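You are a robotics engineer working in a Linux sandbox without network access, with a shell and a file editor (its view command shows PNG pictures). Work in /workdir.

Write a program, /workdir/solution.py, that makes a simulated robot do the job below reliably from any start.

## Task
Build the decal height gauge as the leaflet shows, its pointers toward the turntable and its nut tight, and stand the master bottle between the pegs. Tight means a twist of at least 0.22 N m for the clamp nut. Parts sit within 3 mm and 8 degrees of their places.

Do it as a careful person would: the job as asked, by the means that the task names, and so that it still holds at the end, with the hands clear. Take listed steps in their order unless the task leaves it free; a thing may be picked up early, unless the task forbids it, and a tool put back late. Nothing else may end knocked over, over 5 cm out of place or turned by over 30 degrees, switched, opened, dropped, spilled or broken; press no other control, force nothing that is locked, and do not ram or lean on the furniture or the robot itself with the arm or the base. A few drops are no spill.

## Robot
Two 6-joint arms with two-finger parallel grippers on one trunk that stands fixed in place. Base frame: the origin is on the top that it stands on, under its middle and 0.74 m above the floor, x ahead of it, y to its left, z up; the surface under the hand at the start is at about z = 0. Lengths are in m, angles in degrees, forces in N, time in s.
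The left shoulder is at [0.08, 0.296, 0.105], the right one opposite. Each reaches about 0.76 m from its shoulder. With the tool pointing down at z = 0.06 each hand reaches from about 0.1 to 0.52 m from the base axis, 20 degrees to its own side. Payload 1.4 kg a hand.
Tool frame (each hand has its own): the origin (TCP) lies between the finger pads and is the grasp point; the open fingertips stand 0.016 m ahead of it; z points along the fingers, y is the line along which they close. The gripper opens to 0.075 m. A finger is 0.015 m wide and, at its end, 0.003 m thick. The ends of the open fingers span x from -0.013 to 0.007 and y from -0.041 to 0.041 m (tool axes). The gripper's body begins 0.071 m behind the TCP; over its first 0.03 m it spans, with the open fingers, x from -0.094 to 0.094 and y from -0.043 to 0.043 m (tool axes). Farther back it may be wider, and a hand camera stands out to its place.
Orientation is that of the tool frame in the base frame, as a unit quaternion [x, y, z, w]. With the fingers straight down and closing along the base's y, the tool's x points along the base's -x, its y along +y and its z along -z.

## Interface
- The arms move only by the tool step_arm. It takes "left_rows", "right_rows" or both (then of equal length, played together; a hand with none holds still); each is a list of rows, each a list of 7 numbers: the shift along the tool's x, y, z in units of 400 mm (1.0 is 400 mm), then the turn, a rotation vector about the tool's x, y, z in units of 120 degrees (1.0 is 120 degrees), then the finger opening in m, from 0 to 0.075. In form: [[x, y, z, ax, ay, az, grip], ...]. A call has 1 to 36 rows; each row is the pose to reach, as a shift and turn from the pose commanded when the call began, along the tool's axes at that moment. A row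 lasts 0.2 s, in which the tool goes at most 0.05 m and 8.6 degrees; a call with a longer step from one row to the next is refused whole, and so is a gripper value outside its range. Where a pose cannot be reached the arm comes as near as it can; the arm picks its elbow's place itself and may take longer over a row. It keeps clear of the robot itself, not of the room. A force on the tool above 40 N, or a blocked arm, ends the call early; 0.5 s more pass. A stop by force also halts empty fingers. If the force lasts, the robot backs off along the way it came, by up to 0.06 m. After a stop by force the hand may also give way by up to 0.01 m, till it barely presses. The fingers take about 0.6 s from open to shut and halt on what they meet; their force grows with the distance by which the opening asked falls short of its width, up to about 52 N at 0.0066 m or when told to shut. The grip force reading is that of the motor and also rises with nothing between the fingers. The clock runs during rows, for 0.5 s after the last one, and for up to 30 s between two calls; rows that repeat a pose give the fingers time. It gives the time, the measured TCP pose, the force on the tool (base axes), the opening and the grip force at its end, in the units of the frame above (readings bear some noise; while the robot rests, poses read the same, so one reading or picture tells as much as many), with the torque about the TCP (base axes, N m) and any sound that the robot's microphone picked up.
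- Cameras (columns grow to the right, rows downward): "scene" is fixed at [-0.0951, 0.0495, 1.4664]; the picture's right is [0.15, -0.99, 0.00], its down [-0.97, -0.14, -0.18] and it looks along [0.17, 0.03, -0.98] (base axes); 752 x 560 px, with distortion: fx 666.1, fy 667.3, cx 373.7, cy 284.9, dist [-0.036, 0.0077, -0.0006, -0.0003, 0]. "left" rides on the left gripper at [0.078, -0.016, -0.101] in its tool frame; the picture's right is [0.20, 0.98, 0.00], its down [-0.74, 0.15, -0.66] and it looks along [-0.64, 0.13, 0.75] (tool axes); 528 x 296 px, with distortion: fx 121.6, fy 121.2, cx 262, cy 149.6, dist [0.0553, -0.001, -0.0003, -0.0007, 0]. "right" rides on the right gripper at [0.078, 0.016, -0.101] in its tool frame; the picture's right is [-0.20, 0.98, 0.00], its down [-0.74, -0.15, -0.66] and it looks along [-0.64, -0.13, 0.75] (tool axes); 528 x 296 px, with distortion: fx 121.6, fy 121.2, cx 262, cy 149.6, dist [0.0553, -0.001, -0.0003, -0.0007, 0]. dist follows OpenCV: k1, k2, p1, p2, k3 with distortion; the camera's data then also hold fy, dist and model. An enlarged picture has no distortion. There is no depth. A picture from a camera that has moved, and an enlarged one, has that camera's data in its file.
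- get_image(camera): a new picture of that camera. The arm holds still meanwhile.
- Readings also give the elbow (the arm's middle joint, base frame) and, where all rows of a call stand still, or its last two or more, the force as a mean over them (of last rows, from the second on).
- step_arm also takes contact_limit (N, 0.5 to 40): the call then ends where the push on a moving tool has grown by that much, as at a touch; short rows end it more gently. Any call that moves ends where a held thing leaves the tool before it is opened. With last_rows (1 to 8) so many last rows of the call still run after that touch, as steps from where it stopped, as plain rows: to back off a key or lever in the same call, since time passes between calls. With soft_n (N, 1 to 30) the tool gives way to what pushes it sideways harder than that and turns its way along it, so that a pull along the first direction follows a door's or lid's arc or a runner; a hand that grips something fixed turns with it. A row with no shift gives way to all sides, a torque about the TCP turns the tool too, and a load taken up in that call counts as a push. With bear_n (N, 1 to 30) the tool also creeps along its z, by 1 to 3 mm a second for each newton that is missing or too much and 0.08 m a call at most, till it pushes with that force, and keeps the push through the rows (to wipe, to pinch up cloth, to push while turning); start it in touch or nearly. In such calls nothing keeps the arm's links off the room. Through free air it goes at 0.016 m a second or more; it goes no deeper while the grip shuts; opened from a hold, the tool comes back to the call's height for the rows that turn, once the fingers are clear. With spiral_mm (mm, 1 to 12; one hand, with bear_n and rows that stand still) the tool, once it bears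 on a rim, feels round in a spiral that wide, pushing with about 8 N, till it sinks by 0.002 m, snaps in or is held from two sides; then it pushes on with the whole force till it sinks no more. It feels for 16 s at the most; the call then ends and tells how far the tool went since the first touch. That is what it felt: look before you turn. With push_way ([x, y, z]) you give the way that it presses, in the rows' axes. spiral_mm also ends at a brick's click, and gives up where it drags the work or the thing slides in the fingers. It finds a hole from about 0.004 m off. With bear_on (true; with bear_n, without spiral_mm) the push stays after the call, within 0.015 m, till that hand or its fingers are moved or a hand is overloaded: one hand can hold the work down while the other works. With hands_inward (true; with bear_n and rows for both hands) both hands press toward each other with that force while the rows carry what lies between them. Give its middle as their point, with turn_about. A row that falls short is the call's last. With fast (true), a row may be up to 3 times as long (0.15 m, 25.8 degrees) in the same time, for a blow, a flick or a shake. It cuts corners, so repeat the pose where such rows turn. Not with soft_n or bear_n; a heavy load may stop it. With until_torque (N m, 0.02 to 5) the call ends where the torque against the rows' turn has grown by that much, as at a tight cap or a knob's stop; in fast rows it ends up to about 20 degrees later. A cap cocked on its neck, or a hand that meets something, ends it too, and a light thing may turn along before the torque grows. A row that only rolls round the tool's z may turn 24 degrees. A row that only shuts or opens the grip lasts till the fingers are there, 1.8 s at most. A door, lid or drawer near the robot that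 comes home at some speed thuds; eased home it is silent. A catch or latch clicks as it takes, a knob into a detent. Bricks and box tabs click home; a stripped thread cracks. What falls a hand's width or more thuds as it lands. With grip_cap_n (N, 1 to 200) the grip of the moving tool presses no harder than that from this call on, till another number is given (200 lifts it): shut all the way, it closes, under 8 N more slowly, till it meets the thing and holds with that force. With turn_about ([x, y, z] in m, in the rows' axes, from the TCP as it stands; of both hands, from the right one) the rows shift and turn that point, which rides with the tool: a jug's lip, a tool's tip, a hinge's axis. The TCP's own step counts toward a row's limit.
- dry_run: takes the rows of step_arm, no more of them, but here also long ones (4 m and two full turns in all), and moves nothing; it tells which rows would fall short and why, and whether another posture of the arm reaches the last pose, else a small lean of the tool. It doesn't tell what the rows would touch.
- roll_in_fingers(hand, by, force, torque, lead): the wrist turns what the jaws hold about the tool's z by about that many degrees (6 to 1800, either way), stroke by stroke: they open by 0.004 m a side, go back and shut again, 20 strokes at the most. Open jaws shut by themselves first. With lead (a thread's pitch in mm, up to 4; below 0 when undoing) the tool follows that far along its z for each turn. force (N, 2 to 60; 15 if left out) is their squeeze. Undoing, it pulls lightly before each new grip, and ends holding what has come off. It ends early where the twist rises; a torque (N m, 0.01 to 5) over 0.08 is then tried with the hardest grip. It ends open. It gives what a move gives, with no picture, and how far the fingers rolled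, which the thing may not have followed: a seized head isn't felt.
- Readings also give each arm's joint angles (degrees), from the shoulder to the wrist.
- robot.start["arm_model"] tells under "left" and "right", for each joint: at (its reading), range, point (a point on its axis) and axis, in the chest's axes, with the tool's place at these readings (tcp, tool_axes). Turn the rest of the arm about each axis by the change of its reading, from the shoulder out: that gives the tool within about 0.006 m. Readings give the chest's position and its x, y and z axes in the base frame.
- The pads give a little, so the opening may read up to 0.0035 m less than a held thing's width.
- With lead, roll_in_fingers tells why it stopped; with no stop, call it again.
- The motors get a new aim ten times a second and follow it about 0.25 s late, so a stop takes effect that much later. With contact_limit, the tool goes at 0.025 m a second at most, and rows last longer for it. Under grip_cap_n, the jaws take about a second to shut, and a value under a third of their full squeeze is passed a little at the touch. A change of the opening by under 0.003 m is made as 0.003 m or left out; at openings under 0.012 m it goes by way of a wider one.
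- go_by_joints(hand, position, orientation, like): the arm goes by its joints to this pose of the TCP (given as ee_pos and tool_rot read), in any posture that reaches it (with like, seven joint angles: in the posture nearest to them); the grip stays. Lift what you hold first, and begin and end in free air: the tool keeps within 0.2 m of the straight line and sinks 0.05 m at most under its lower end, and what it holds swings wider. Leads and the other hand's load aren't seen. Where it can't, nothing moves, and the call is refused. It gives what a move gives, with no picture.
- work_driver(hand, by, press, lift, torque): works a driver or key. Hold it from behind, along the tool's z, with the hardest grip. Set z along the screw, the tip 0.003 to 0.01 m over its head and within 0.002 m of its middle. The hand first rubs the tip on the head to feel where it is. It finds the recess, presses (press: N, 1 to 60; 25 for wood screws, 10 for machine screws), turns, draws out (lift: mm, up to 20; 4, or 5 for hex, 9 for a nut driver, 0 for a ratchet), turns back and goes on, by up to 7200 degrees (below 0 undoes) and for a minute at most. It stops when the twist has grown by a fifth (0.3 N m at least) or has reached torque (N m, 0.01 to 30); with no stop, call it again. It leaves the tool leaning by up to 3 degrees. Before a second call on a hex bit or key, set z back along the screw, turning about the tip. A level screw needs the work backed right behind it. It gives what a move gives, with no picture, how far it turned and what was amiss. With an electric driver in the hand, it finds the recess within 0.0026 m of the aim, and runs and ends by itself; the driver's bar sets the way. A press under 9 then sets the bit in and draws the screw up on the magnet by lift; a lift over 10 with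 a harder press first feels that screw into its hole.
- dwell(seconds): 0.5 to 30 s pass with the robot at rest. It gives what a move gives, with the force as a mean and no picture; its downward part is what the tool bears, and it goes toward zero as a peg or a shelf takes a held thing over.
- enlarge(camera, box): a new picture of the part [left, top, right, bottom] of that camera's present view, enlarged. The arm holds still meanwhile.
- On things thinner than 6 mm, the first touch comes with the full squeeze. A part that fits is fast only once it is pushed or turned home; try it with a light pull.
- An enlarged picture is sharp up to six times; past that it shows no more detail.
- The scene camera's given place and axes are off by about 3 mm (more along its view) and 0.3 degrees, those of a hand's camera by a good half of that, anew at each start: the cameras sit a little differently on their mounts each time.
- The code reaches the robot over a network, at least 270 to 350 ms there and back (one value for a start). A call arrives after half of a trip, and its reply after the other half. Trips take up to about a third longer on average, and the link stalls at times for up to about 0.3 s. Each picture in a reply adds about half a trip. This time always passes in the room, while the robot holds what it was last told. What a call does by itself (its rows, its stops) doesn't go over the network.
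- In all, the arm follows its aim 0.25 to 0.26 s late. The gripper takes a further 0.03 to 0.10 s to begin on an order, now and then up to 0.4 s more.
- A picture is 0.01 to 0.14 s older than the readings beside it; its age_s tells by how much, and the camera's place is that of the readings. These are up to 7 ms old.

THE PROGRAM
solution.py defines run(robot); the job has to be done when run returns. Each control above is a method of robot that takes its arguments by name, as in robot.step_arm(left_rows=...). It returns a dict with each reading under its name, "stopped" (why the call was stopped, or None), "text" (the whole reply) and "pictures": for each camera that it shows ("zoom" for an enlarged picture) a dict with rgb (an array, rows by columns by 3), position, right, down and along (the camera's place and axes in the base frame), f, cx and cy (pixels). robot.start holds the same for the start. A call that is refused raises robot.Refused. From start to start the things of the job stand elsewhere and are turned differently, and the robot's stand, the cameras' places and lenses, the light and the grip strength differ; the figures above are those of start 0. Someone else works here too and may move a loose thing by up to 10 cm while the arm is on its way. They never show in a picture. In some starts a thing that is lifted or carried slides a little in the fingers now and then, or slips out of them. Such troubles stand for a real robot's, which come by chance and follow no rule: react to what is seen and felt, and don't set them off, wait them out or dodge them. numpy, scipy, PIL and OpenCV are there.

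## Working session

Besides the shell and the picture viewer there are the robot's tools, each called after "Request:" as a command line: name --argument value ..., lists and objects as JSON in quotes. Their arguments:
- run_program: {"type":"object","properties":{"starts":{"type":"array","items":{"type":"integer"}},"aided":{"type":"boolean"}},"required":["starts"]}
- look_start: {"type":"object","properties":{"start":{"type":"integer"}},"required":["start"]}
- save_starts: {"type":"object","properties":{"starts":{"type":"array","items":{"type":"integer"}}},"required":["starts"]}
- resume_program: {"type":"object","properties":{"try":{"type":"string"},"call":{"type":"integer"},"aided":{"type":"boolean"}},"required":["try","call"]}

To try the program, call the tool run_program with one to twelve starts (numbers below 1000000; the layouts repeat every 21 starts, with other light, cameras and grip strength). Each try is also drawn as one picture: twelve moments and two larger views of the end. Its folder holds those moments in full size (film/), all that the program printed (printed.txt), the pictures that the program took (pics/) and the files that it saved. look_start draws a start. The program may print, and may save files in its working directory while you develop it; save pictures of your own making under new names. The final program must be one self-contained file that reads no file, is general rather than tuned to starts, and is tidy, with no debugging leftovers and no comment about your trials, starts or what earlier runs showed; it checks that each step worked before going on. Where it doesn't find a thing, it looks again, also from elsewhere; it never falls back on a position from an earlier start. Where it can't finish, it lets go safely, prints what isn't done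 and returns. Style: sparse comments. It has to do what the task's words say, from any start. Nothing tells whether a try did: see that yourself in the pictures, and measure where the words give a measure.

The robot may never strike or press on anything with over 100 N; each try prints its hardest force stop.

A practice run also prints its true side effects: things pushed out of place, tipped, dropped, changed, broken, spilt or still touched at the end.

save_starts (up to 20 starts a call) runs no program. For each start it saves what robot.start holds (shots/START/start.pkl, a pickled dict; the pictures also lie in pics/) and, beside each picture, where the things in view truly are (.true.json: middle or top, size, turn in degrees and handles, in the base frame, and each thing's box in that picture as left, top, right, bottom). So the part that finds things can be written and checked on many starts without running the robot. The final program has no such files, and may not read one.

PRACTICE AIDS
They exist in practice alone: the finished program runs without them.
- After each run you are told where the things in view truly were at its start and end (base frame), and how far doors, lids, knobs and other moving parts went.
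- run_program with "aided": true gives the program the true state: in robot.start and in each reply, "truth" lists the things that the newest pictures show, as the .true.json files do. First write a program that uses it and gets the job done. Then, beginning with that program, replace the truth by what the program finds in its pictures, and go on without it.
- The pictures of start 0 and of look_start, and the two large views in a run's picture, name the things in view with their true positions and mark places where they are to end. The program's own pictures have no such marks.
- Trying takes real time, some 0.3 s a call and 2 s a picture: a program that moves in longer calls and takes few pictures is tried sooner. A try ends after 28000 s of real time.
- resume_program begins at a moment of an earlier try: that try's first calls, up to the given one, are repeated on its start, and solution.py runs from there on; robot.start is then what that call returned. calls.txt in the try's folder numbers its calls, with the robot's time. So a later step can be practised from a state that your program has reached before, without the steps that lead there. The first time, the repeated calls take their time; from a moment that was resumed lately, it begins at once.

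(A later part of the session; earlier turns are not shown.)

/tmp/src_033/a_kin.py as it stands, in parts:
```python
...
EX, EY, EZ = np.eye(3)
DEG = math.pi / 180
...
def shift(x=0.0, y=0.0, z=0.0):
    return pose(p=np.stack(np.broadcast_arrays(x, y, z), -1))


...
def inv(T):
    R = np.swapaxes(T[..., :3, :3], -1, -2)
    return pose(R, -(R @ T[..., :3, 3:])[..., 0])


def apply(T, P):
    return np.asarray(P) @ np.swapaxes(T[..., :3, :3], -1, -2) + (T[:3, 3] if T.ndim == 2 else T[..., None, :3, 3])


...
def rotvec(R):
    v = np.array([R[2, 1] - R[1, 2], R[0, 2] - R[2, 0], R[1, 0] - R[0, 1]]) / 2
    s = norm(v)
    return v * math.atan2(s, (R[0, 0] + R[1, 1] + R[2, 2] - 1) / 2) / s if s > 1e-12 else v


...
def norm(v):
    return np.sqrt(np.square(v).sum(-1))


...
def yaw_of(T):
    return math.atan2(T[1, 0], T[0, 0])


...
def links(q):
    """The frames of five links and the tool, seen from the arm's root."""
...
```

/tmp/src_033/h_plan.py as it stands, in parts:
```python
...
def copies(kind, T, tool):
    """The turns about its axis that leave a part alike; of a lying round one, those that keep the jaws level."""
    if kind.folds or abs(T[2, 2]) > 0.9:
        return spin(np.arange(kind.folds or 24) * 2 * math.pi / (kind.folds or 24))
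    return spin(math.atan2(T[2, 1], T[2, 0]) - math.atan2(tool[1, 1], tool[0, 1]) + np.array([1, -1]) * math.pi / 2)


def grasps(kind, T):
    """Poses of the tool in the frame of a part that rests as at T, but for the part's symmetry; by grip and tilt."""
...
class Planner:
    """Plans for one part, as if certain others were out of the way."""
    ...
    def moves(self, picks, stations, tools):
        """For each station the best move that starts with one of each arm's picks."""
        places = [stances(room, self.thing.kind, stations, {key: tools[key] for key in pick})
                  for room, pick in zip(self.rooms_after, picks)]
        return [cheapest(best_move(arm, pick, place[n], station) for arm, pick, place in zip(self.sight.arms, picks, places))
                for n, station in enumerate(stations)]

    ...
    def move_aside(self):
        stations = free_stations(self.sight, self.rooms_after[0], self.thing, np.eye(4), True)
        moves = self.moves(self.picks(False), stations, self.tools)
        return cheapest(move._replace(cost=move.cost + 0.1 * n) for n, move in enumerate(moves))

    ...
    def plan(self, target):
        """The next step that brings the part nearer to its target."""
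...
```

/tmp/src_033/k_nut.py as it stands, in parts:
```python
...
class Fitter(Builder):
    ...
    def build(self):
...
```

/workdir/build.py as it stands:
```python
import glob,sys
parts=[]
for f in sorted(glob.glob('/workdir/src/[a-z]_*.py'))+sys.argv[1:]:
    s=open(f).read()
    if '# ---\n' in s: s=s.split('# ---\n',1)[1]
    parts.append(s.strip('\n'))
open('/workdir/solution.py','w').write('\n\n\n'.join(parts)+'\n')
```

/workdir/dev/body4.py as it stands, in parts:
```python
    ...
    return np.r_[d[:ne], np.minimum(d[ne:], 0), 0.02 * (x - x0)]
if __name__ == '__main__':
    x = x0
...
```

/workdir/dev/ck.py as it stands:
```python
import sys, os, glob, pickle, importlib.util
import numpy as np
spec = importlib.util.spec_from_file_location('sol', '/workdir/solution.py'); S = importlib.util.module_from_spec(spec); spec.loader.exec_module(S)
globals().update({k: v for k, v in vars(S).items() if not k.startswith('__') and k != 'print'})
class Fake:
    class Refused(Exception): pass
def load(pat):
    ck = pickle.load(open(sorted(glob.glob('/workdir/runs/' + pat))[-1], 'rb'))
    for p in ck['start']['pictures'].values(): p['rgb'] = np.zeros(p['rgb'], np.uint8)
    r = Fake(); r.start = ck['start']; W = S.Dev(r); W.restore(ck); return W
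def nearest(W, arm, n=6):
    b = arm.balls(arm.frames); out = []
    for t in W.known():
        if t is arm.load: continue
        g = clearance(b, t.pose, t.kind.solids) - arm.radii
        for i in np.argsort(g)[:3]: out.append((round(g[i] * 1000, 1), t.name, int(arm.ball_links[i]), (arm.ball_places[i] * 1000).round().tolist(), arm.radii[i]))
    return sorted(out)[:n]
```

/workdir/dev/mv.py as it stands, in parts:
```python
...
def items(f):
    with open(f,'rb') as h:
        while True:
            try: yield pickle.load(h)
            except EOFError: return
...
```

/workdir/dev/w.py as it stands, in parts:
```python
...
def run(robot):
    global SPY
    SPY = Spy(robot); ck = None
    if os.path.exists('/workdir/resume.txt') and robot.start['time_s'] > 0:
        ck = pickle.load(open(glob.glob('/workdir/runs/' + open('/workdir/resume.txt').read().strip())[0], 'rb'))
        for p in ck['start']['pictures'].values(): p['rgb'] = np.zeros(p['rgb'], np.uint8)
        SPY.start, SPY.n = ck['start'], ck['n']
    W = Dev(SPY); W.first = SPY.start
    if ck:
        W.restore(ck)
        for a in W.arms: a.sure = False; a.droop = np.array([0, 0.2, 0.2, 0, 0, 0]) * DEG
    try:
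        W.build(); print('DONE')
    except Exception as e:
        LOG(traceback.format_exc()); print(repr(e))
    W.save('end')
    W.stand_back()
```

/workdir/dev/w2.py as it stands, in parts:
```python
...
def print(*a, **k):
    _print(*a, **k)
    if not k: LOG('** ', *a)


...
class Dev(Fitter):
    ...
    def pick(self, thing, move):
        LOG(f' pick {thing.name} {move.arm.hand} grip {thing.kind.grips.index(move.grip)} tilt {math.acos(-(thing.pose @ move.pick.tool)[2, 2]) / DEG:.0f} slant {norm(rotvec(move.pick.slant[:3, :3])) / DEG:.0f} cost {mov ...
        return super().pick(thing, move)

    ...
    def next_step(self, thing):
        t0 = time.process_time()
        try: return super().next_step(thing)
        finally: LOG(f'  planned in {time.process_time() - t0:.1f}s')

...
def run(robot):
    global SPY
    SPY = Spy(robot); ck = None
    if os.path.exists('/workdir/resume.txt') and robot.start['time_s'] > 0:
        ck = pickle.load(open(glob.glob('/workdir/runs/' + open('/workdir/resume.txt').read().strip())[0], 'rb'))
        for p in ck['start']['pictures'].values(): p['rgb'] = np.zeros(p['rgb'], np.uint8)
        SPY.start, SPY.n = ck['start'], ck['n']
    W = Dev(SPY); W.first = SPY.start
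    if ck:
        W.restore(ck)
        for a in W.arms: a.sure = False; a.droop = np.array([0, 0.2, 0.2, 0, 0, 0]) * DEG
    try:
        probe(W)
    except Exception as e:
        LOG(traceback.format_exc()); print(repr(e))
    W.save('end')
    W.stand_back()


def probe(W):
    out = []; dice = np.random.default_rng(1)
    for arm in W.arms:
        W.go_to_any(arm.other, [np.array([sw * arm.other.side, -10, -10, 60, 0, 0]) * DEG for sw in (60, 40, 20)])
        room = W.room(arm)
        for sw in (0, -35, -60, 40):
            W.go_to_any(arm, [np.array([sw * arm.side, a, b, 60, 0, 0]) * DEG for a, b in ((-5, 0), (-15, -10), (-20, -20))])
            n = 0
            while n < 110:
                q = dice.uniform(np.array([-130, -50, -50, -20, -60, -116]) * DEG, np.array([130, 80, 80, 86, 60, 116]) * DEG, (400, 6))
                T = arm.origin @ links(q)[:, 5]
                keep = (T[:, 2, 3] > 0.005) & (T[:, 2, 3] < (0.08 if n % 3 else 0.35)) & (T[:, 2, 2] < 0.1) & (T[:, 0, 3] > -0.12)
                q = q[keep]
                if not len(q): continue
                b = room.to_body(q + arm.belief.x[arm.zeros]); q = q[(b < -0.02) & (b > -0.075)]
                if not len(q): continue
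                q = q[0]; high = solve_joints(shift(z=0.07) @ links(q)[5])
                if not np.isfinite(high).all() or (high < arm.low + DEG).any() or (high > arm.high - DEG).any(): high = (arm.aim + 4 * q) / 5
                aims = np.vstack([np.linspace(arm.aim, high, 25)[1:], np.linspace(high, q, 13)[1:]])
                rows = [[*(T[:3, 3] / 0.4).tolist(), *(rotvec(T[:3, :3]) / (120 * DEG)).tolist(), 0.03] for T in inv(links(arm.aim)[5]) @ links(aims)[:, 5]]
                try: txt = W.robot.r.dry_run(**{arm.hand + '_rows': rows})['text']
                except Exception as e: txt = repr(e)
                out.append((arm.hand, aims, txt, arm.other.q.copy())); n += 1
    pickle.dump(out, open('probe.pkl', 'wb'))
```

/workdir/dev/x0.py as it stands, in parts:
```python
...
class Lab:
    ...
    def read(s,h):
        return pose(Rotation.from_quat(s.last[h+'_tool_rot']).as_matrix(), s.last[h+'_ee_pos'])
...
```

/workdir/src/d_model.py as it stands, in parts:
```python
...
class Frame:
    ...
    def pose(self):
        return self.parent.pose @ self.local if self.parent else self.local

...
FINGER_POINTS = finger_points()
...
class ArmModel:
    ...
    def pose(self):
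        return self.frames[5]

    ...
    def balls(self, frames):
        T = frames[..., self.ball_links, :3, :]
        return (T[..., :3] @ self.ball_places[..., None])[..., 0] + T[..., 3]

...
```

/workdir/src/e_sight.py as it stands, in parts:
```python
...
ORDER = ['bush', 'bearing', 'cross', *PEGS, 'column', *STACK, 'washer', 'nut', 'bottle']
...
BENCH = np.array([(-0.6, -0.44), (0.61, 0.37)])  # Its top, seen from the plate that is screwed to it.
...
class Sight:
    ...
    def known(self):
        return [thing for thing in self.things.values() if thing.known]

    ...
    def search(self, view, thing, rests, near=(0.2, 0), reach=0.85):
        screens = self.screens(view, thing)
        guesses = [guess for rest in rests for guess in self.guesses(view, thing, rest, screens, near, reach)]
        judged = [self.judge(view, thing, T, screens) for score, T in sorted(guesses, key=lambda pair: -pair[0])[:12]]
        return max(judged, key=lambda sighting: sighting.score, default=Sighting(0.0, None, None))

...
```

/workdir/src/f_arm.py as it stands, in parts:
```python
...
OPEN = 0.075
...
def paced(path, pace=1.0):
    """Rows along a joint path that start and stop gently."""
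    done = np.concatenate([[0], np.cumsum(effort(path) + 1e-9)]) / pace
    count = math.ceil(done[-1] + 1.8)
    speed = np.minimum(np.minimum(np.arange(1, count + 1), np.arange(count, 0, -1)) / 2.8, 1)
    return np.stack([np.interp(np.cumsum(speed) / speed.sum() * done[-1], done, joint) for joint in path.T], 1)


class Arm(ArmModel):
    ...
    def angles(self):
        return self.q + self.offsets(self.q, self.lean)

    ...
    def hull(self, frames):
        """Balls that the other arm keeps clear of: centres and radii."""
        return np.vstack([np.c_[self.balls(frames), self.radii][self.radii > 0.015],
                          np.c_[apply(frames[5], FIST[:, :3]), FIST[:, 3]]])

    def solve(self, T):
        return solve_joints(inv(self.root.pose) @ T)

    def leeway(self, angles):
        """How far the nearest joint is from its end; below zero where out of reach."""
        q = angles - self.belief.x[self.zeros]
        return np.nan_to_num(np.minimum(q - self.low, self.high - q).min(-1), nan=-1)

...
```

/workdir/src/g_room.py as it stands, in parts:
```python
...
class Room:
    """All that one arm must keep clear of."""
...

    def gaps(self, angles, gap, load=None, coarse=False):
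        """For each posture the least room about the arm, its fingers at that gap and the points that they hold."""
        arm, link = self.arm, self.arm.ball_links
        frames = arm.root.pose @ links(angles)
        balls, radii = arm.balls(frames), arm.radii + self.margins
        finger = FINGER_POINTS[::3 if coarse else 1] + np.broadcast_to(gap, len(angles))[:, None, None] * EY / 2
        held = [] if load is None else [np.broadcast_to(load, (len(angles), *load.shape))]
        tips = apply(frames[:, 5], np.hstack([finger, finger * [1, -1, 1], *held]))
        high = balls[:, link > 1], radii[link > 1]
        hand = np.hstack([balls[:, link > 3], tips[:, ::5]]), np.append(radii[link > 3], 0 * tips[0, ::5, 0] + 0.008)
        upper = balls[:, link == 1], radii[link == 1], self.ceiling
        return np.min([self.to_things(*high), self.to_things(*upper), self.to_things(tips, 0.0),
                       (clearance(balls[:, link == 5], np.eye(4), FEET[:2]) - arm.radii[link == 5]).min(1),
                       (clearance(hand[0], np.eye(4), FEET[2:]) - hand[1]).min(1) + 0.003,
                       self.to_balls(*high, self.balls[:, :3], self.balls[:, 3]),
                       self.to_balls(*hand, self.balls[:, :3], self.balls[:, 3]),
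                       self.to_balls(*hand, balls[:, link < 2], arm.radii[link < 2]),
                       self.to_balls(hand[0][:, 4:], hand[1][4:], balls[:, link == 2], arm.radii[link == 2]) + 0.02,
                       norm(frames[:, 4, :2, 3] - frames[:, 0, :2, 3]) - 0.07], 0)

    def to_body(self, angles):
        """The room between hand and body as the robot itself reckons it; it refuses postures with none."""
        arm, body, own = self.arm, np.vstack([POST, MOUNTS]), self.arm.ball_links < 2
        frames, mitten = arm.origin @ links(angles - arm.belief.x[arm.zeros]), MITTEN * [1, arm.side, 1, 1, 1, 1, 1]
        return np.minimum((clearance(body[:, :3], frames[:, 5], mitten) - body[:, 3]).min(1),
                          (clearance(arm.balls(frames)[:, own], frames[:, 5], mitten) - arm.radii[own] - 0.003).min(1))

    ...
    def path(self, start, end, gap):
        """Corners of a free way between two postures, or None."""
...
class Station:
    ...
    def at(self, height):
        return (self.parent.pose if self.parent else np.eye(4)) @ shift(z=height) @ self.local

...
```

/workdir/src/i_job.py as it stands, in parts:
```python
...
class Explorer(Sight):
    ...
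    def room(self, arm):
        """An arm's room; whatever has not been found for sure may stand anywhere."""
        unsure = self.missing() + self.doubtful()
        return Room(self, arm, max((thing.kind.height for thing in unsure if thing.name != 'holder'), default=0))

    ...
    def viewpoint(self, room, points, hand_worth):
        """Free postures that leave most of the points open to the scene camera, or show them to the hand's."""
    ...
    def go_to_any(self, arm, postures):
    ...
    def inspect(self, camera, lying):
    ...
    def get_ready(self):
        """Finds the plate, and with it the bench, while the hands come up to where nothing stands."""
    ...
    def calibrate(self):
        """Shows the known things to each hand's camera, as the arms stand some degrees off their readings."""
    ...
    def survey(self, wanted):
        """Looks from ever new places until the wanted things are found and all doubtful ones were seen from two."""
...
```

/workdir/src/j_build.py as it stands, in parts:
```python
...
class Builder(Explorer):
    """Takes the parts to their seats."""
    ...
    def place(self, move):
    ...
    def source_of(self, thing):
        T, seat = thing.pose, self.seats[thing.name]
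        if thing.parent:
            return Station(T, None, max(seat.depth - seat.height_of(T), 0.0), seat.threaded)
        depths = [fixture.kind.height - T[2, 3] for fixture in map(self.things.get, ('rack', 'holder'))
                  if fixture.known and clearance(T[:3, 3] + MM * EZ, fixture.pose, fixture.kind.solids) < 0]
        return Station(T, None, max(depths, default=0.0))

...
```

View /workdir/runs/036_start1013/film.png

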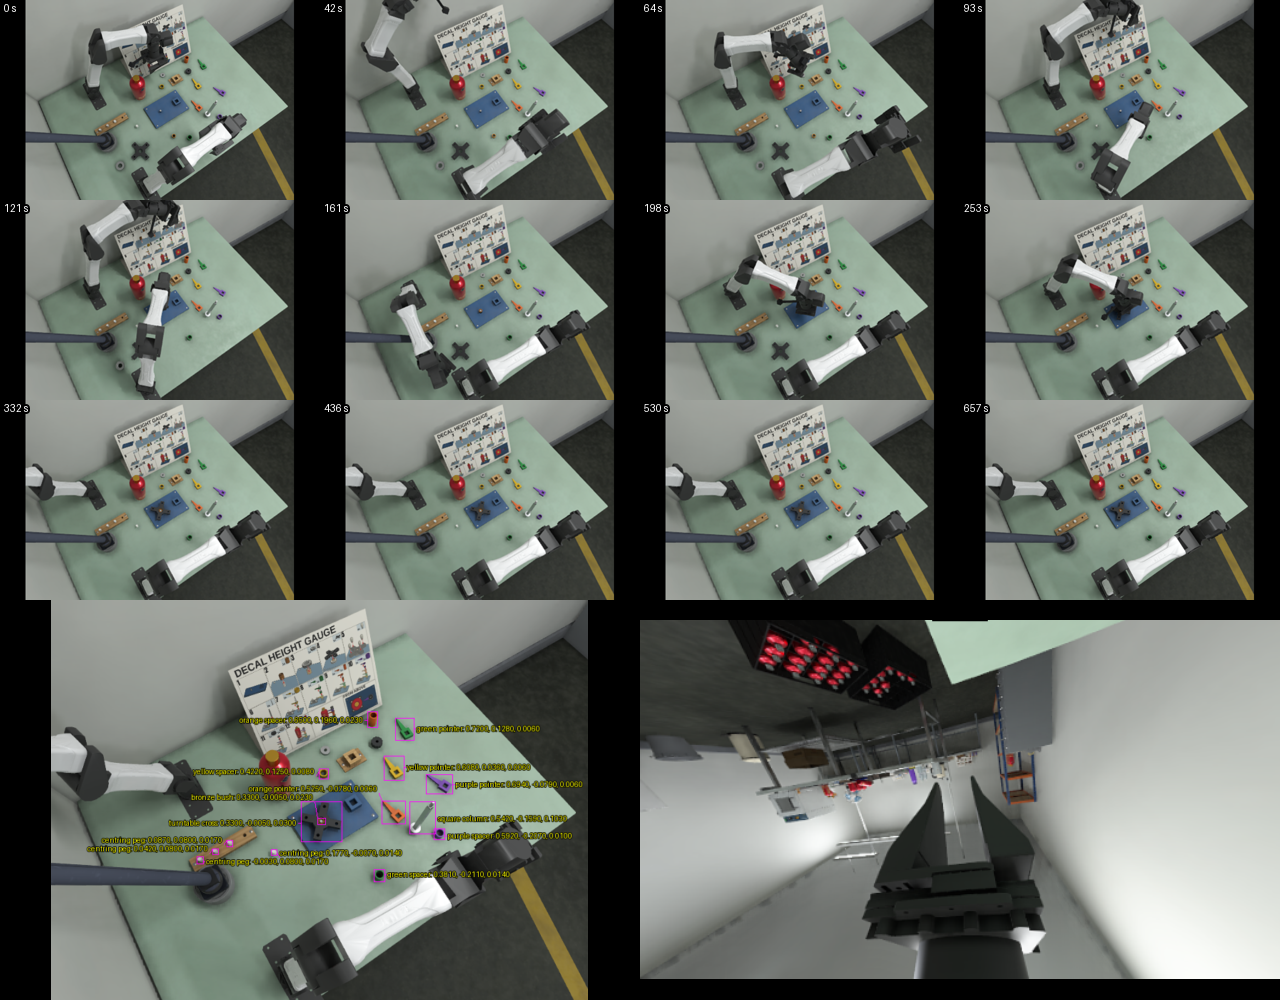

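```bash
cd /workdir/dev; cat > /tmp/q.py <<'E'
from ck import *
import time
M = []
with open('/workdir/runs/036_start1013/moves.pkl', 'rb') as f:
    try:
        while 1: M.append(pickle.load(f))
    except EOFError: pass
W = load('036_start1013/ck_*_end*'); arm = W.arms[0]; room = W.room(arm)
print(BENCH, W.plate.pose[:3,3]*1000, yaw_of(W.plate.pose)/DEG)
for m in M:
    if 139 <= m['n'] <= 143:
        print(m['n'], m['hand'], len(m['aims']), m['q']/DEG, m['F'])
        A = m['aims'][::4]
        B = apply(room.walls, arm.balls(arm.root.pose @ links(A)))
        for a, g, b in zip(A, room.gaps(A, 0.03, None, True), B): print((a/DEG).round(), round(g*1000), 'wall x', ((BENCH[1,0]-b[:,0]-arm.radii).min()*1000).round(), 'wall y', ((b[:,1]-BENCH[0,1]-arm.radii).min()*1000).round(), arm.ball_links[(b[:,1]-arm.radii).argmin()])
print(room.gaps(arm.angles[None], 0.03, None, True))
E
OMP_NUM_THREADS=1 PYTHONPATH=.:$PYTHONPATH python /tmp/q.py; grep -n "BENCH" ../src/e_sight.py
```

```text
[[-0.6 -0.4]
 [ 0.6  0.4]] [370.9  -5.3  -0.4] 179.93865814415378
142 left 100 [-163.8   34.2  -89.5  -57.6   86.8  116.4] [0.7, 0.1, -2.9]
[-47.  30. -16.  65.   7. -50.] 38 wall x 247.0 wall y 90.0 0
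[-52.  25. -22.  52.   8. -45.] 60 wall x 247.0 wall y 90.0 0
[-58.  20. -30.  38.   8. -40.] 60 wall x 247.0 wall y 90.0 0
[-64.  16. -37.  25.   8. -35.] 60 wall x 245.0 wall y 90.0 0
[-69.  11. -43.  12.   9. -30.] 60 wall x 244.0 wall y 90.0 0
[-74.   7. -50.  -0.   9. -26.] 60 wall x 242.0 wall y 90.0 0
[-79.   3. -56. -12.   9. -22.] 60 wall x 234.0 wall y 86.0 2
[-84.  -0. -61. -23.  10. -17.] 17 wall x 231.0 wall y 61.0 2
[-92.   2. -65. -28.  10.  -0.] 18 wall x 231.0 wall y 72.0 2
[-106.    6.  -71.  -35.   12.   32.] 18 wall x 214.0 wall y 89.0 2
[-120.   10.  -77.  -42.   13.   64.] 19 wall x 186.0 wall y 90.0 0
[-131.   13.  -81.  -48.   13.   88.] 19 wall x 164.0 wall y 90.0 0
[-138.    3.  -63.  -42.   25.   80.] 20 wall x 165.0 wall y 78.0 2
[-149.  -12.  -37.  -36.   41.   70.] 26 wall x 169.0 wall y 50.0 2
[-161.  -28.   -7.  -29.   60.   59.] 27 wall x 156.0 wall y 42.0 2
[-164.  -34.    9.  -23.   66.   54.] 27 wall x 123.0 wall y 42.0 2
[-164.  -40.   34.  -12.   67.   49.] 22 wall x 62.0 wall y 37.0 2
[-164.  -45.   58.   -0.   68.   44.] 18 wall x 62.0 wall y 33.0 2
[-164.  -44.   62.    4.   65.   48.] 17 wall x 65.0 wall y 32.0 2
[-163.  -39.   60.   11.   55.   63.] 19 wall x 53.0 wall y 34.0 2
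[-161.  -33.   58.   18.   46.   78.] 23 wall x 34.0 wall y 38.0 2
[-157.  -28.   63.   21.   37.   83.] 23 wall x 39.0 wall y 38.0 2
[-152.  -23.   64.   23.   30.   90.] 24 wall x 43.0 wall y 39.0 2
[-146.  -22.   58.   28.   30.  101.] 18 wall x 46.0 wall y 33.0 2
[-138.  -24.   59.   47.   31.   99.] 4 wall x 84.0 wall y 19.0 2
[-0.]
9:BENCH = np.array([(-0.6, -0.44), (0.61, 0.37)])  # Its top, seen from the plate that is screwed to it.
141:        return ((xy > BENCH[0] + border) & (xy < BENCH[1] - border)).all(-1)
```

```bash
cd /workdir/dev; cat > mvs.py <<'E'
import pickle
def moves(run):
    M = []
    with open(f'/workdir/runs/{run}/moves.pkl', 'rb') as f:
        try:
            while 1: M.append(pickle.load(f))
        except EOFError: return M
E
cat > /tmp/q.py <<'E'
from ck import *
from mvs import moves
import time
M = moves('036_start123')
W = load('036_start123/ck_*_end*'); L, arm = W.arms; room = W.room(arm)
print(L.q/DEG, arm.q/DEG)
for m in M:
    if 162 <= m['n'] <= 163:
        print(m['n'], m['hand'], len(m['aims']), m['q']/DEG, m['F'])
        A = m['aims'][::2]
        for a, g in zip(A, room.gaps(A, 0.03, None, True)):
            F = arm.root.pose @ links(a); b = arm.balls(F); ob = L.balls(L.frames)
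            d = norm(b[:, None] - ob) - arm.radii[:, None] - L.radii; i, j = np.unravel_index(d.argmin(), d.shape)
            print((a/DEG).round(), round(g*1000), round(d.min()*1000), arm.ball_links[i], (arm.ball_places[i]*1000).round(), L.ball_links[j], (L.ball_places[j]*1000).round(), (F[5,:3,3]*1000).round())
print(room.gaps(arm.angles[None], 0.03, None, True), W.room(L).gaps(L.angles[None], 0.075, None, True))
t = W.things['peg 1']; p, step = Builder.next_step(W, t); print(t.pose[:3,3]*1000, step.arm.hand, step.pick.angles/DEG)
r = W.room(L)
for a in np.linspace(step.pick.angles, step.place.angles, 4): r.balls = np.vstack([r.balls, arm.hull(arm.root.pose @ links(a))])
print(r.gaps(L.angles[None], OPEN, None, True))
V = W.viewpoint(r, np.array([t.middle]), 0); print(V/DEG)
for v in V:
    t0=time.time(); print(W.room(L).path(L.angles, v, L.gap), time.time()-t0, W.room(L).to_body(np.array([L.angles, v])))
E
OMP_NUM_THREADS=1 PYTHONPATH=.:$PYTHONPATH python /tmp/q.py; grep -h "other arm" ../runs/*/log.txt | cut -c1-200 | head -20
```

```text
[-17.4 -26.7  21.5  49.2   3.   -4.7] [ 95.8  22.6 -50.7  48.3   6.6  -1.3]
163 right 56 [ 95.8  22.6 -50.7  48.3   6.6  -1.3] [-0.2, -2.1, -0.6]
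[-73.  22. -38.  23.  -0.   5.] 60 500 0 [  0.   0. -75.] 0 [ 20.   0. -12.] [ 254. -850.  402.]
[-66.  22. -40.  25.  -1.   5.] 60 500 0 [  0.   0. -75.] 0 [ 20.   0. -12.] [ 315. -819.  409.]
[-57.  22. -43.  28.  -1.   5.] 60 500 0 [  0.   0. -75.] 0 [ 20.   0. -12.] [ 381. -775.  417.]
[-49.  22. -45.  31.  -2.   5.] 60 500 0 [  0.   0. -75.] 0 [ 20.   0. -12.] [ 439. -721.  425.]
[-41.  22. -48.  34.  -2.   5.] 60 500 0 [ 20.   0. -12.] 0 [ 20.   0. -12.] [ 489. -660.  433.]
[-32.  22. -50.  37.  -2.   5.] 60 493 2 [0. 0. 0.] 5 [-86. -34. -71.] [ 529. -591.  440.]
[-24.  21. -53.  40.  -3.   5.] 60 476 2 [0. 0. 0.] 5 [-86. -34. -71.] [ 557. -517.  447.]
[-15.  21. -55.  43.  -3.   5.] 60 458 2 [0. 0. 0.] 5 [-86. -34. -71.] [ 574. -439.  454.]
[ -6.  21. -58.  47.  -3.   5.] 60 440 2 [0. 0. 0.] 5 [-86. -34. -71.] [ 578. -360.  461.]
[  3.  21. -61.  50.  -4.   5.] 60 422 2 [0. 0. 0.] 5 [-86. -34. -71.] [ 569. -281.  467.]
[ 13.  21. -63.  53.  -4.   5.] 60 366 5 [  87.   19. -112.] 5 [-86. -34. -71.] [ 547. -204.  473.]
[ 22.  20. -66.  57.  -5.   5.] 60 311 5 [  87.   19. -112.] 5 [-86. -34. -71.] [ 512. -133.  478.]
[ 32.  20. -69.  60.  -5.   5.] 60 265 5 [  87.   19. -112.] 5 [-86. -34. -71.] [465. -69. 483.]
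[ 43.  20. -72.  64.  -6.   5.] 60 217 5 [ -1.  34. -71.] 3 [74.  0. 62.] [407. -14. 487.]
[ 53.  20. -75.  68.  -6.   5.] 60 183 5 [ -1.  34. -71.] 3 [74.  0. 62.] [340.  29. 491.]
[ 64.  20. -78.  72.  -7.   5.] 60 180 5 [ -1.  34. -71.] 3 [74.  0. 62.] [265.  58. 494.]
[ 74.  19. -81.  76.  -7.   5.] 60 196 5 [ -1.  34. -71.] 3 [0. 0. 0.] [197.  70. 496.]
[ 78.  21. -79.  73.  -5.   4.] 60 178 5 [ -1.  34. -71.] 3 [0. 0. 0.] [176.  94. 487.]
[ 83.  22. -71.  66.  -2.   3.] 60 137 5 [ -1. -34. -71.] 3 [0. 0. 0.] [133. 142. 463.]
[ 89.  23. -62.  57.   3.   0.] 32 94 5 [-18. -34. -71.] 3 [0. 0. 0.] [ 75. 185. 431.]
[ 95.  24. -54.  49.   7.  -2.] 21 70 5 [-35. -34. -71.] 2 [175.   0.  60.] [ 11. 215. 393.]
[101.  25. -45.  41.  11.  -4.] 14 55 5 [-69. -34. -71.] 2 [70.  0. 60.] [-55. 230. 352.]
[104.  26. -41.  37.  13.  -5.] 17 41 5 [-86. -34. -71.] 2 [25.  0. 55.] [-91. 232. 329.]
[103.  28. -38.  39.  11.  -6.] 16 19 5 [-86. -34. -71.] 2 [25.  0. 55.] [-75. 238. 285.]
[101.  32. -34.  40.  11.  -9.] 4 7 5 [-86. -34. -71.] 2 [0. 0. 0.] [-59. 242. 210.]
[100.  36. -29.  42.  10. -11.] -9 -6 5 [-86. -34. -71.] 1 [  0.   0. 153.] [-40. 235. 137.]
[ 99.  40. -25.  43.   9. -13.] -7 -4 5 [-86. -34. -71.] 1 [ 0.  0. 81.] [-22. 219.  76.]
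[ 99.  40. -24.  43.   9. -14.] -7 -4 5 [-86. -34. -71.] 1 [ 0.  0. 81.] [-18. 215.  64.]
[0.] [0.]
[-19.7 201.1   3.1] right [101.1  48.6 -34.3  55.9  -3.9  10.7]
[0.]
[]
 770 1566.1   !! step_arm None ['right hand out of reach, approached as far as the arm can: row 22 (row 22: the arm would meet the other arm; short by 0.009 m and 1.0 degrees)']
 771 1568.4   !! step_arm None ['right hand out of reach, approached as far as the arm can: row 5 (row 5: the arm would meet the other arm; short by 0.008 m and 2.0 degrees)']
 772 1570.2   !! step_arm None ['right hand out of reach, approached as far as the arm can: row 3 (row 3: the arm would meet the other arm; short by 0.007 m and 0.0 degrees)']
 773 1577.5   !! step_arm stopped in row 24 (left hand): the arm was blocked (hand on the other arm); the commanded pose is now the measured one ['left hand out of reach, approached as far as the arm 
 127  166.2   !! step_arm None ['right hand out of reach, approached as far as the arm can: row 10 (row 10: the arm would meet the other arm; short by 0.006 m and 2.0 degrees)']
 128  171.2   !! step_arm stopped in row 21 (left hand): the arm was blocked (arm near the other arm); the commanded pose is now the measured one []
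 163  372.6   !! step_arm None ['right hand out of reach, approached as far as the arm can: row 14 (row 14: the arm would meet the other arm; short by 0.028 m and 4.0 degrees)']
```

```bash
cd /workdir/dev; python - <<'E'
s = open('w.py').read()
s = s.replace("W.build(); print('DONE')", "probe(W)")
s += '''

def probe(W):
    out = []; dice = np.random.default_rng(1)
    W.get_ready(); W.calibrate(); W.survey([W.things[n] for n in ORDER + ['leaflet']])
    for arm in W.arms:
        for post in ((-17, -27, 21, 49, 3, -5), (-50, 10, -10, 60, 0, 0), (30, 25, -30, 50, 0, 0), (-70, -10, 10, 70, 0, 60)):
            W.go_to_any(arm, [np.array([sw * arm.side, -15, -10, 60, 0, 0]) * DEG for sw in (0, 20, 40)])
            if not W.go_to_any(arm.other, [np.array(post) * DEG * [arm.other.side, 1, 1, 1, 1, 1]]): continue
            o = arm.other; ob = o.balls(o.origin @ links(o.q)); n = 0
            for k in range(400):
                if n >= 70: break
                q = dice.uniform(np.array([-130, -30, -65, -20, -60, -116]) * DEG, np.array([130, 80, 60, 86, 60, 116]) * DEG, (300, 6))
                F = arm.origin @ links(q); T = F[:, 5]; b = arm.balls(F)
                d = (norm(b[:, :, None] - ob) - arm.radii[:, None] - o.radii).min((1, 2))
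                q = q[(T[:, 2, 3] > 0.005) & (T[:, 2, 3] < (0.1 if n % 2 else 0.5)) & (T[:, 2, 2] < 0.3) & (d < 0) & (d > -0.03)]
                if not len(q): continue
                q = q[0]; way = np.linspace(arm.aim, q, 200); b = arm.balls(arm.origin @ links(way))
                d = (norm(b[:, :, None] - ob) - arm.radii[:, None] - o.radii).min((1, 2)); i0, i1 = (d < 0.1).argmax(), (d < 0).argmax()
                if i0 < 2: continue
                aims = np.vstack([np.linspace(way[0], way[i0], 13)[1:], np.linspace(way[i0], way[i1], 25)[1:]])
                rows = [[*(T[:3, 3] / 0.4).tolist(), *(rotvec(T[:3, :3]) / (120 * DEG)).tolist(), 0.03] for T in inv(links(arm.aim)[5]) @ links(aims)[:, 5]]
                try: txt = W.robot.r.dry_run(**{arm.hand + '_rows': rows})['text']
                except Exception as e: txt = repr(e)
                out.append((arm.hand, aims, txt, o.q.copy())); n += 1
    pickle.dump(out, open('probe.pkl', 'wb'))
'''
open('w3.py', 'w').write(s)
E
cd ..; python build.py dev/w3.py
```

```text
(no output)
```

Request:
run_program --starts '[1043]' --aided true

```text
start 1043: the program ran to its end; ended at 406 s after 656 calls; force stops 0; side effects: none; picture: runs/037_start1043/film.png
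truly, at the start (base frame, m): bronze bush middle [0.227, 0.466, 0.011], turned -110.0 degrees; thrust bearing middle [0.502, 0.628, 0.006], turned 105.0 degrees; turntable cross middle [0.201, 0.621, 0.007], turned -113.0 degrees; centring peg middle [0.38, 0.603, 0.017], turned -90.0 degrees; centring peg middle [0.38, 0.558, 0.017], turned -90.0 degrees; centring peg middle [0.38, 0.513, 0.017], turned -90.0 degrees; centring peg middle [0.438, 0.366, 0.014], turned -133.0 degrees; square column middle [0.211, 0.124, 0.103], turned -132.0 degrees; yellow spacer middle [0.089, 0.104, 0.008], turned -30.0 degrees; yellow pointer middle [0.342, -0.012, 0.006], turned -161.0 degrees; green spacer middle [0.243, 0.407, 0.014], turned -31.0 degrees; green pointer middle [0.416, -0.144, 0.006], turned 151.0 degrees; orange spacer middle [0.207, -0.147, 0.023], turned 94.0 degrees; orange pointer middle [0.299, 0.069, 0.006], turned -173.0 degrees; purple spacer middle [0.13, 0.217, 0.01], turned 155.0 degrees; purple pointer middle [0.213, -0.012, 0.006], turned -8.0 degrees
truly, at the end (base frame, m): bronze bush middle [0.227, 0.466, 0.011], turned -110.0 degrees; thrust bearing middle [0.502, 0.628, 0.006], turned 105.0 degrees; turntable cross middle [0.201, 0.621, 0.007], turned -113.0 degrees; centring peg middle [0.38, 0.603, 0.017], turned -90.0 degrees; centring peg middle [0.38, 0.558, 0.017], turned -90.0 degrees; centring peg middle [0.38, 0.513, 0.017], turned -90.0 degrees; centring peg middle [0.438, 0.366, 0.014], turned -133.0 degrees; square column middle [0.211, 0.124, 0.103], turned -132.0 degrees; yellow spacer middle [0.089, 0.104, 0.008], turned -30.0 degrees; yellow pointer middle [0.342, -0.012, 0.006], turned -161.0 degrees; green spacer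 middle [0.243, 0.407, 0.014], turned -31.0 degrees; green pointer middle [0.416, -0.144, 0.006], turned 151.0 degrees; orange spacer middle [0.207, -0.147, 0.023], turned 94.0 degrees; orange pointer middle [0.299, 0.069, 0.006], turned -173.0 degrees; purple spacer middle [0.13, 0.217, 0.01], turned 155.0 degrees; purple pointer middle [0.213, -0.012, 0.006], turned -8.0 degrees
```

```bash
cd /workdir/dev; cat > arms.py <<'E'
from ck import *
import re, collections
P = pickle.load(open('/workdir/runs/037_start1043/probe.pkl', 'rb')); W = load('037_start1043/ck_*end*'); A = {a.hand: a for a in W.arms}
why = collections.Counter(); R = []; OK = []
def parts(a, q):
    F = a.origin @ links(q); fp = FINGER_POINTS[::6] + 0.0375 * EY
    fp = apply(F[5], np.vstack([fp, fp * [1, -1, 1]]))
    L = np.where((a.ball_links == 5) & (a.ball_places[:, 2] < -0.1), 6, a.ball_links)
    return np.vstack([a.balls(F), fp]), np.r_[a.radii, 0 * fp[:, 0]], np.r_[L, 7 + 0 * fp[:, 0]].astype(int)
for hand, aims, txt, oq in P:
    a = A[hand]; m = re.search(r'\(row (\d+): ([^;]*); short by ([\d.]+) m and ([\d.]+)', txt)
    why[m.group(2)[:40] if m else txt[:40]] += 1
    if not m or 'other arm' not in m.group(2): continue
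    k = int(m.group(1)) - 1; q, p = aims[k], aims[k - 1]
    step = norm(links(q)[5][:3, 3] - links(p)[5][:3, 3]); q = q + (p - q) * min(float(m.group(3)) / max(step, 1e-4), 1)
    b, r, l = parts(a, q); ob, orr, ol = parts(a.other, oq)
    d = norm(b[:, None] - ob) - r[:, None] - orr; i, j = np.unravel_index(d.argmin(), d.shape)
    R.append((l[i], ol[j], d.min() * 1000, k))
print(why); R = np.array(R)
for key in sorted(set(map(tuple, R[:, :2].astype(int).tolist()))):
    e = R[(R[:, :2] == key).all(1), 2]; print(key, len(e), np.percentile(e, [0, 25, 50, 75, 100]).round())
E
OMP_NUM_THREADS=1 PYTHONPATH=.:$PYTHONPATH python arms.py
```

```text
Counter({'every row is in reach': 296, 'the arm would meet the other arm': 252, "the arm would meet the robot's body": 12})
(2, 3) 1 [13. 13. 13. 13. 13.]
(2, 5) 18 [ 1.  4.  9. 33. 40.]
(2, 7) 7 [-2. 10. 16. 30. 39.]
(3, 1) 1 [10. 10. 10. 10. 10.]
(3, 3) 10 [1. 1. 2. 3. 4.]
(3, 5) 29 [ 1.  3.  5.  9. 18.]
(3, 7) 34 [-13.  -1.   3.   5.  11.]
(4, 7) 7 [-25. -18.  -1.   1.   5.]
(5, 0) 1 [3. 3. 3. 3. 3.]
(5, 1) 17 [-0.  2.  4.  6. 10.]
(5, 2) 3 [ 6.  8.  9. 15. 22.]
(5, 3) 5 [ 3. 11. 15. 17. 23.]
(5, 5) 1 [3. 3. 3. 3. 3.]
(5, 7) 25 [-14. -10.  -5.   1.  10.]
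(6, 0) 2 [0. 1. 2. 3. 4.]
(6, 1) 2 [5. 6. 6. 7. 7.]
(6, 2) 1 [0. 0. 0. 0. 0.]
(6, 7) 4 [-5. -3. -1.  2.  8.]
(7, 0) 12 [-12.  -2.   1.   4.   8.]
(7, 1) 32 [-7. -3. -1.  4. 13.]
(7, 2) 10 [ 2.  4. 23. 31. 32.]
(7, 3) 22 [-10.  -5.  -3.   3.   9.]
(7, 4) 2 [-23. -20. -18. -15. -12.]
(7, 5) 5 [-14. -11. -11.  -5.   0.]
(7, 6) 1 [17. 17. 17. 17. 17.]
```

```bash
cd /workdir; python build.py dev/w.py; cd dev; cat > why.py <<'E'
from ck import *
import time, inspect, re
src = inspect.getsource(Room.gaps)
import textwrap
src = textwrap.dedent(src).replace('def gaps', 'def gapsv').replace('return np.min([', 'return np.stack([').replace('], 0)\n', '], 1)\n')
exec(src, vars(S)); Room.gapsv = S.gapsv
def report(W, thing, station, without=(), n=6):
    kind = thing.kind; rest = station.at(0); tools = grasps(kind, rest)
    for arm in W.arms:
        room = Room(W, arm, alone=True, without=without); rows = []
        for (hold, tilt), base in tools.items():
            for tool in copies(kind, rest, base) @ base:
                T = rest @ tool
                if abs(T[2, 1]) > 0.1 or T[2, 2] > 0.1: continue
                q = arm.solve(shift(z=np.linspace(0, station.depth + 0.02, 3)) @ T); lw = arm.leeway(q).min()
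                if lw < -10 * DEG: continue
                g = room.gapsv(q, hold.width + 0.01).min(0) * 1000
                rows.append((min(g.min(), lw / DEG - 2), tilt / DEG, (q[0] / DEG).round(), round(lw / DEG, 1), g.round(), room.to_body(q).min() * 1000))
        rows.sort(key=lambda r: -r[0]); print(arm.hand, len(rows))
        for r in rows[:n]: print('   ', f'{r[0]:.1f} tilt {r[1]:.0f}', *r[2:5], f'body {r[5]:.0f}')
if __name__ == '__main__':
    W = load('036_start1058/ck_*peg_1*'); print(W.seats['peg 1'].at(0)[:3, 3] * 1000, W.things['bottle'].pose[:3, 3] * 1000, [a.root.pose[:3, 3] * 1000 for a in W.arms])
    report(W, W.things['peg 1'], W.seats['peg 1'], (W.things['peg 1'],))
    print('no bottle'); report(W, W.things['peg 1'], W.seats['peg 1'], (W.things['peg 1'], W.things['bottle']))
    W = load('036_start1028/ck_*peg_4*'); t = W.things['peg 4']; print(t.pose, [(o.name, (o.middle * 1000).round()) for o in W.known() if norm((o.middle - t.middle)[:2]) < 0.2])
    report(W, t, W.source_of(t))
    print('no column'); report(W, t, W.source_of(t), (W.things['column'],))
    c = W.things['column']; print(Planner(W, t, W.source_of(t), [c]).plan(W.seats['peg 4']).cost, Planner(W, c, W.source_of(c)).move_aside().cost)
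    report(W, c, W.source_of(c))
E
OMP_NUM_THREADS=1 PYTHONPATH=.:$PYTHONPATH python why.py
```

```text
[159.3 297.6  26.1] [348.6 310.3   0.1] [array([ 66.9, 293.9, 102.9]), array([  51.1, -300.6,  101.7])]
left 179
    -0.3 tilt -43 [ 48.   7.  47.  76. -17. -21.] 5.3 [ 30.  60.   2.  43. 267. 265. 292.  -0.  58. 128.] body -10
    -1.7 tilt -32 [ 45.  -5.  49.  74. -15. -26.] 6.9 [ 53.  60.   2.  48. 266. 217. 292.  -2.  59. 108.] body -11
    -2.5 tilt -24 [-32. -10.  49.  73.  11.  26.] 7.8 [ 32.  60.   2.  66. 197. 217. 217.  -2.  60. 103.] body -8
    -3.3 tilt -43 [-47.   7.  48.  75.  18.  21.] 5.6 [ -2.  60.   2.  43. 168. 177. 181.  -3.  58. 122.] body -14
    -3.8 tilt -43 [ 38.  11.  43.  77. -14. -17.] 4.1 [ 22.  60.   2.  63. 267. 279. 292.  -4.  57. 143.] body -4
    -4.1 tilt 0 [ 10. -31.  53.  69.   0. -20.] 13.0 [ 22.  60.   2.  69. 202. 180. 212.  -4.  63.  61.] body 10
right 73
    -3.9 tilt 57 [ 69.  63. -53.  47.  50. -50.] 18.1 [  9.  60.   2.  80. 227.  24.  -4. 230.  61. 476.] body 32
    -3.9 tilt 54 [ 71.  50. -29.  26.  38. -33.] 42.9 [ -1.  60.   2.  63. 198.  11.  -4. 241.  75. 453.] body 25
    -4.0 tilt 51 [ 72.  52. -35.  33.  36. -34.] 43.9 [  6.  60.   2.  64. 198.   9.  -4. 238.  73. 458.] body 25
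    -4.0 tilt 47 [ 73.  56. -44.  42.  33. -36.] 31.5 [ 16.  60.   2.  65. 199.   6.  -4. 233.  71. 465.] body 25
    -4.1 tilt 61 [ 68.  59. -44.  38.  54. -48.] 26.7 [ -1.  60.   2.  80. 225.  28.  -4. 238.  65. 472.] body 32
    -5.0 tilt 45 [ 73.  59. -50.  47.  31. -36.] 21.0 [ 21.  60.   2.  65. 200.   5.  -5. 225.  68. 469.] body 25
no bottle
left 179
    -0.3 tilt -43 [ 48.   7.  47.  76. -17. -21.] 5.3 [ 30.  60.   2.  43. 267. 265. 292.  -0.  58. 128.] body -10
    -1.7 tilt -32 [ 45.  -5.  49.  74. -15. -26.] 6.9 [ 53.  60.   2.  48. 266. 217. 292.  -2.  59. 108.] body -11
    -1.7 tilt -43 [ 0. 17. 36. 81.  1.  0.] 1.2 [ 16.  60.   2. 112. 262. 274. 288.  -2.  56. 172.] body 11
    -1.8 tilt -43 [10. 17. 36. 80. -3. -4.] 1.4 [ 18.  60.   2. 103. 262. 283. 287.  -2.  57. 170.] body 16
    -2.0 tilt -32 [ 9.  6. 40. 77. -2. -5.] 4.7 [ 31.  60.   2.  97. 262. 252. 278.  -2.  58. 149.] body 10
    -2.5 tilt -24 [-32. -10.  49.  73.  11.  26.] 7.8 [ 32.  60.   2.  66. 197. 217. 217.  -2.  60. 103.] body -8
right 73
    -3.9 tilt 57 [ 69.  63. -53.  47.  50. -50.] 18.1 [  9.  60.   2.  80. 227.  24.  -4. 230.  61. 476.] body 32
    -3.9 tilt -43 [ 66.  65. -51.  57.  40. 119.] -1.9 [  3.  60.   2.  77. 221.  28.  -4. 221.  62. 466.] body 32
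    -3.9 tilt 54 [ 71.  50. -29.  26.  38. -33.] 42.9 [ -1.  60.   2.  63. 198.  11.  -4. 241.  75. 453.] body 25
    -4.0 tilt 51 [ 72.  52. -35.  33.  36. -34.] 43.9 [  6.  60.   2.  64. 198.   9.  -4. 238.  73. 458.] body 25
    -4.0 tilt 47 [ 73.  56. -44.  42.  33. -36.] 31.5 [ 16.  60.   2.  65. 199.   6.  -4. 233.  71. 465.] body 25
    -4.1 tilt 61 [ 68.  59. -44.  38.  54. -48.] 26.7 [ -1.  60.   2.  80. 225.  28.  -4. 238.  65. 472.] body 32
[[ 0.  -0.4  0.9  0.5]
 [ 0.   0.9  0.4  0.2]
 [-1.   0.   0.   0. ]
 [ 0.   0.   0.   1. ]] [('plate', array([370., 169.,  16.])), ('rack', array([647., 324.,   7.])), ('bush', array([398., 197.,  23.])), ('bearing', array([399., 197.,  17.])), ('cross', array([399., 197.,  30.])), ('peg 1', array([400., 239.,  39.])), ('peg 2', array([356., 198.,  39.])), ('peg 3', array([397., 153.,  39.])), ('peg 4', array([530., 216.,   7.])), ('column', array([502., 209., 103.])), ('bottle', array([542., 133., 103.]))]
left 0
right 0
no column
left 0
right 0
inf 2.0920812816261782
left 158
    5.3 tilt 28 [-11.  27. -34.  70.  -3.   6.] 10.2 [ 60.  60.   5. 324. 405. 287. 414. 122.  63. 334.] body 138
    5.2 tilt 61 [-28.  18.  -9.  50.  55. -54.] 24.4 [ 42.  60.   5. 336. 363. 245. 375. 210.  61. 317.] body 235
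    5.2 tilt 35 [ -7.  24. -29.  67. -22.  36.] 13.6 [ 60.  60.   5. 335. 456. 292. 466. 154.  62. 328.] body 164
    5.2 tilt 66 [-29.  16.  -3.  43.  60. -51.] 19.7 [ 41.  60.   5. 333. 362. 242. 375. 215.  62. 314.] body 244
    5.2 tilt 61 [  0.   6.  10.  26. -41.  29.] 39.8 [ 54.  60.   5. 301. 440. 262. 453. 219.  74. 280.] body 245
    5.2 tilt 66 [-22.  -1.  22.   8.  31. -16.] 48.5 [ 55.  60.   5. 277. 342. 241. 354. 218.  80. 255.] body 262
right 23
    5.2 tilt 66 [ 52.  46. -44.  22.  -9.   5.] 32.6 [ 41.  60.   5. 301. 346. 190. 276. 249.  81. 455.] body 292
    5.2 tilt 78 [ 52.  38. -19.  -7. -10.   3.] 61.8 [ 39.  60.   5. 298. 343. 194. 275. 250.  84. 436.] body 287
    5.2 tilt 78 [ 60.  52. -44.  11. -47.  14.] 31.8 [ 57.  60.   5. 265. 334. 156. 227. 259.  74. 477.] body 266
    5.2 tilt 90 [ 53.  37.  -6. -31. -11.   1.] 51.7 [ 28.  60.   5. 301. 317. 193. 278. 243.  81. 424.] body 289
    5.2 tilt 90 [ 61.  48. -25. -23. -49.   1.] 29.2 [ 51.  60.   5. 274. 306. 156. 208. 258.  72. 469.] body 271
    5.2 tilt 61 [ 52.  50. -47.  26.  -8.   5.] 28.5 [ 26.  60.   5. 294. 341. 188. 272. 247.  80. 465.] body 283
```

```bash
cd /workdir; sed -n 1,20p src/d_model.py | head -5; sed -n 140,207p src/d_model.py; grep -n "hull\|\.balls(" src/*.py
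```

```text
from c_vision import *
# ---
# What is believed about the robot and the things. One Kalman filter holds small corrections to all of it.
# Each locate() gives a pose in the base frame and the matrix that turns the corrections into its motion.

        self.backlash = belief.add(np.array([0.15, 0.1, 0.1, 0.15, 0.2, 0.3]) * DEG)
        self.sag = belief.add(np.array([0, 0.1, 0.15, 0.4, 0.5, 0]) * DEG)
        self.drift = belief.add(self.DRIFT)
        self.q, self.lean, self.payload, self.cached = self.joints_of(start), np.zeros(6), 0.0, None
        self.gap = start[hand + '_finger_gap']
        self.camera = Camera(belief, hand, self, start['pictures'][hand], self.read_pose(start),
                             spread((1.7, 1.7, 3), 0.17))
        self.fingers = Frame(belief, self, np.eye(4), spread((0.4, 0.15, 0.4), 0.2))
        balls = arm_balls(self.side)
        self.ball_links, self.ball_places, self.radii = balls[:, 0].astype(int), balls[:, 1:4] * MM, balls[:, 4] * MM

    def read_pose(self, reply):
        return pose(from_quaternion(reply[self.hand + '_tool_rot']), reply[self.hand + '_ee_pos'])

    def joints_of(self, reply):
        """The joint angles that best agree with all that a reply tells of the arm."""
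        r, s = reply[self.hand + '_joint angles'], self.side
        q = np.array([-s * r[0], r[1], r[3] - 90, r[4], s * (r[5] - 90), -s * r[6]]) * DEG
        frames, T = self.origin @ links(q), self.read_pose(reply)
        J, elbow = jacobian(frames, frames[5, :3, 3]), jacobian(frames, frames[2, :3, 3])[:3] * [1, 1, 0, 0, 0, 0]
        miss = np.concatenate([T[:3, 3] - frames[5, :3, 3], rotvec(T[:3, :3] @ frames[5, :3, :3].T),
                               reply[self.hand + '_elbow'] - frames[2, :3, 3], np.zeros(6)])
        weight = 1 / np.repeat([1e-4, 1e-3, 1.5e-4, 8e-4], [3, 3, 3, 6])
        return q + np.linalg.lstsq(np.vstack([J, elbow, np.eye(6)]) * weight[:, None], miss * weight, rcond=None)[0]

    def kept(self, q):
        return 0.97 * math.exp(-norm(q - self.q) / (25 * DEG))

    def take_reading(self, reply):
        q = self.joints_of(reply)
        if norm(q - self.q) > 0.1 * DEG:
            self.belief.fade(self.drift, self.DRIFT, self.kept(q))
        self.q, self.gap = q, reply[self.hand + '_finger_gap']

    def loads(self, q):
        """The moments of the arm's weight about its joints."""
        frames = links(q)
        centres = frames[2, :3, 3], frames[3, :3, 3], apply(frames[5], (-0.04, 0, -0.11)), frames[5, :3, 3]
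        return sum(-weight * jacobian(frames, centre)[2] * (np.arange(6) <= last) for centre, weight, last
                   in zip(centres, (10, 7, 10, self.payload), (1, 2, 5, 5)))

    def offsets(self, q, lean, kept=1.0):
        x = self.belief.x
        return x[self.zeros] + x[self.backlash] * lean + x[self.sag] * self.loads(q) + x[self.drift] * kept

    @property
    def frames(self):
        key = self.q.tobytes(), self.lean.tobytes(), self.belief.x.tobytes()
        if self.cached is None or self.cached[0] != key:
            self.cached = key, self.root.pose @ links(self.q + self.offsets(self.q, self.lean)), self.loads(self.q)
        return self.cached[1]

    @property
    def pose(self):
        return self.frames[5]

    def locate(self):
        S, J = self.root.locate()[1], jacobian(self.frames, np.zeros(3))
        S[:, self.zeros] = S[:, self.drift] = J
        S[:, self.backlash], S[:, self.sag] = J * self.lean, J * self.cached[2]
        return self.pose, S

    def balls(self, frames):
        T = frames[..., self.ball_links, :3, :]
        return (T[..., :3] @ self.ball_places[..., None])[..., 0] + T[..., 3]

    def finger_poses(self):
        return [(FINGERS[side], self.fingers.pose @ shift(y=side * self.gap / 2)) for side in (1, -1)]
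src/e_sight.py:35:            balls.append(np.c_[arm.balls(arm.frames), arm.radii][(arm.ball_links < 5) | (not own)])
src/f_arm.py:76:    def hull(self, frames):
src/f_arm.py:78:        return np.vstack([np.c_[self.balls(frames), self.radii][self.radii > 0.015],
src/g_room.py:11:        self.balls = np.vstack([POST[:-2], arm.other.hull(arm.other.frames)[:2 if alone else None]])
src/g_room.py:38:        balls, radii = arm.balls(frames), arm.radii + self.margins
src/g_room.py:59:                          (clearance(arm.balls(frames)[:, own], frames[:, 5], mitten) - arm.radii[own] - 0.003).min(1))
src/i_job.py:77:        for F, balls, angles in zip(frames, arm.balls(frames), tries):
src/i_job.py:162:                room.balls = np.vstack([room.balls, arm.other.hull(arm.other.root.pose @ links(angles))])
```

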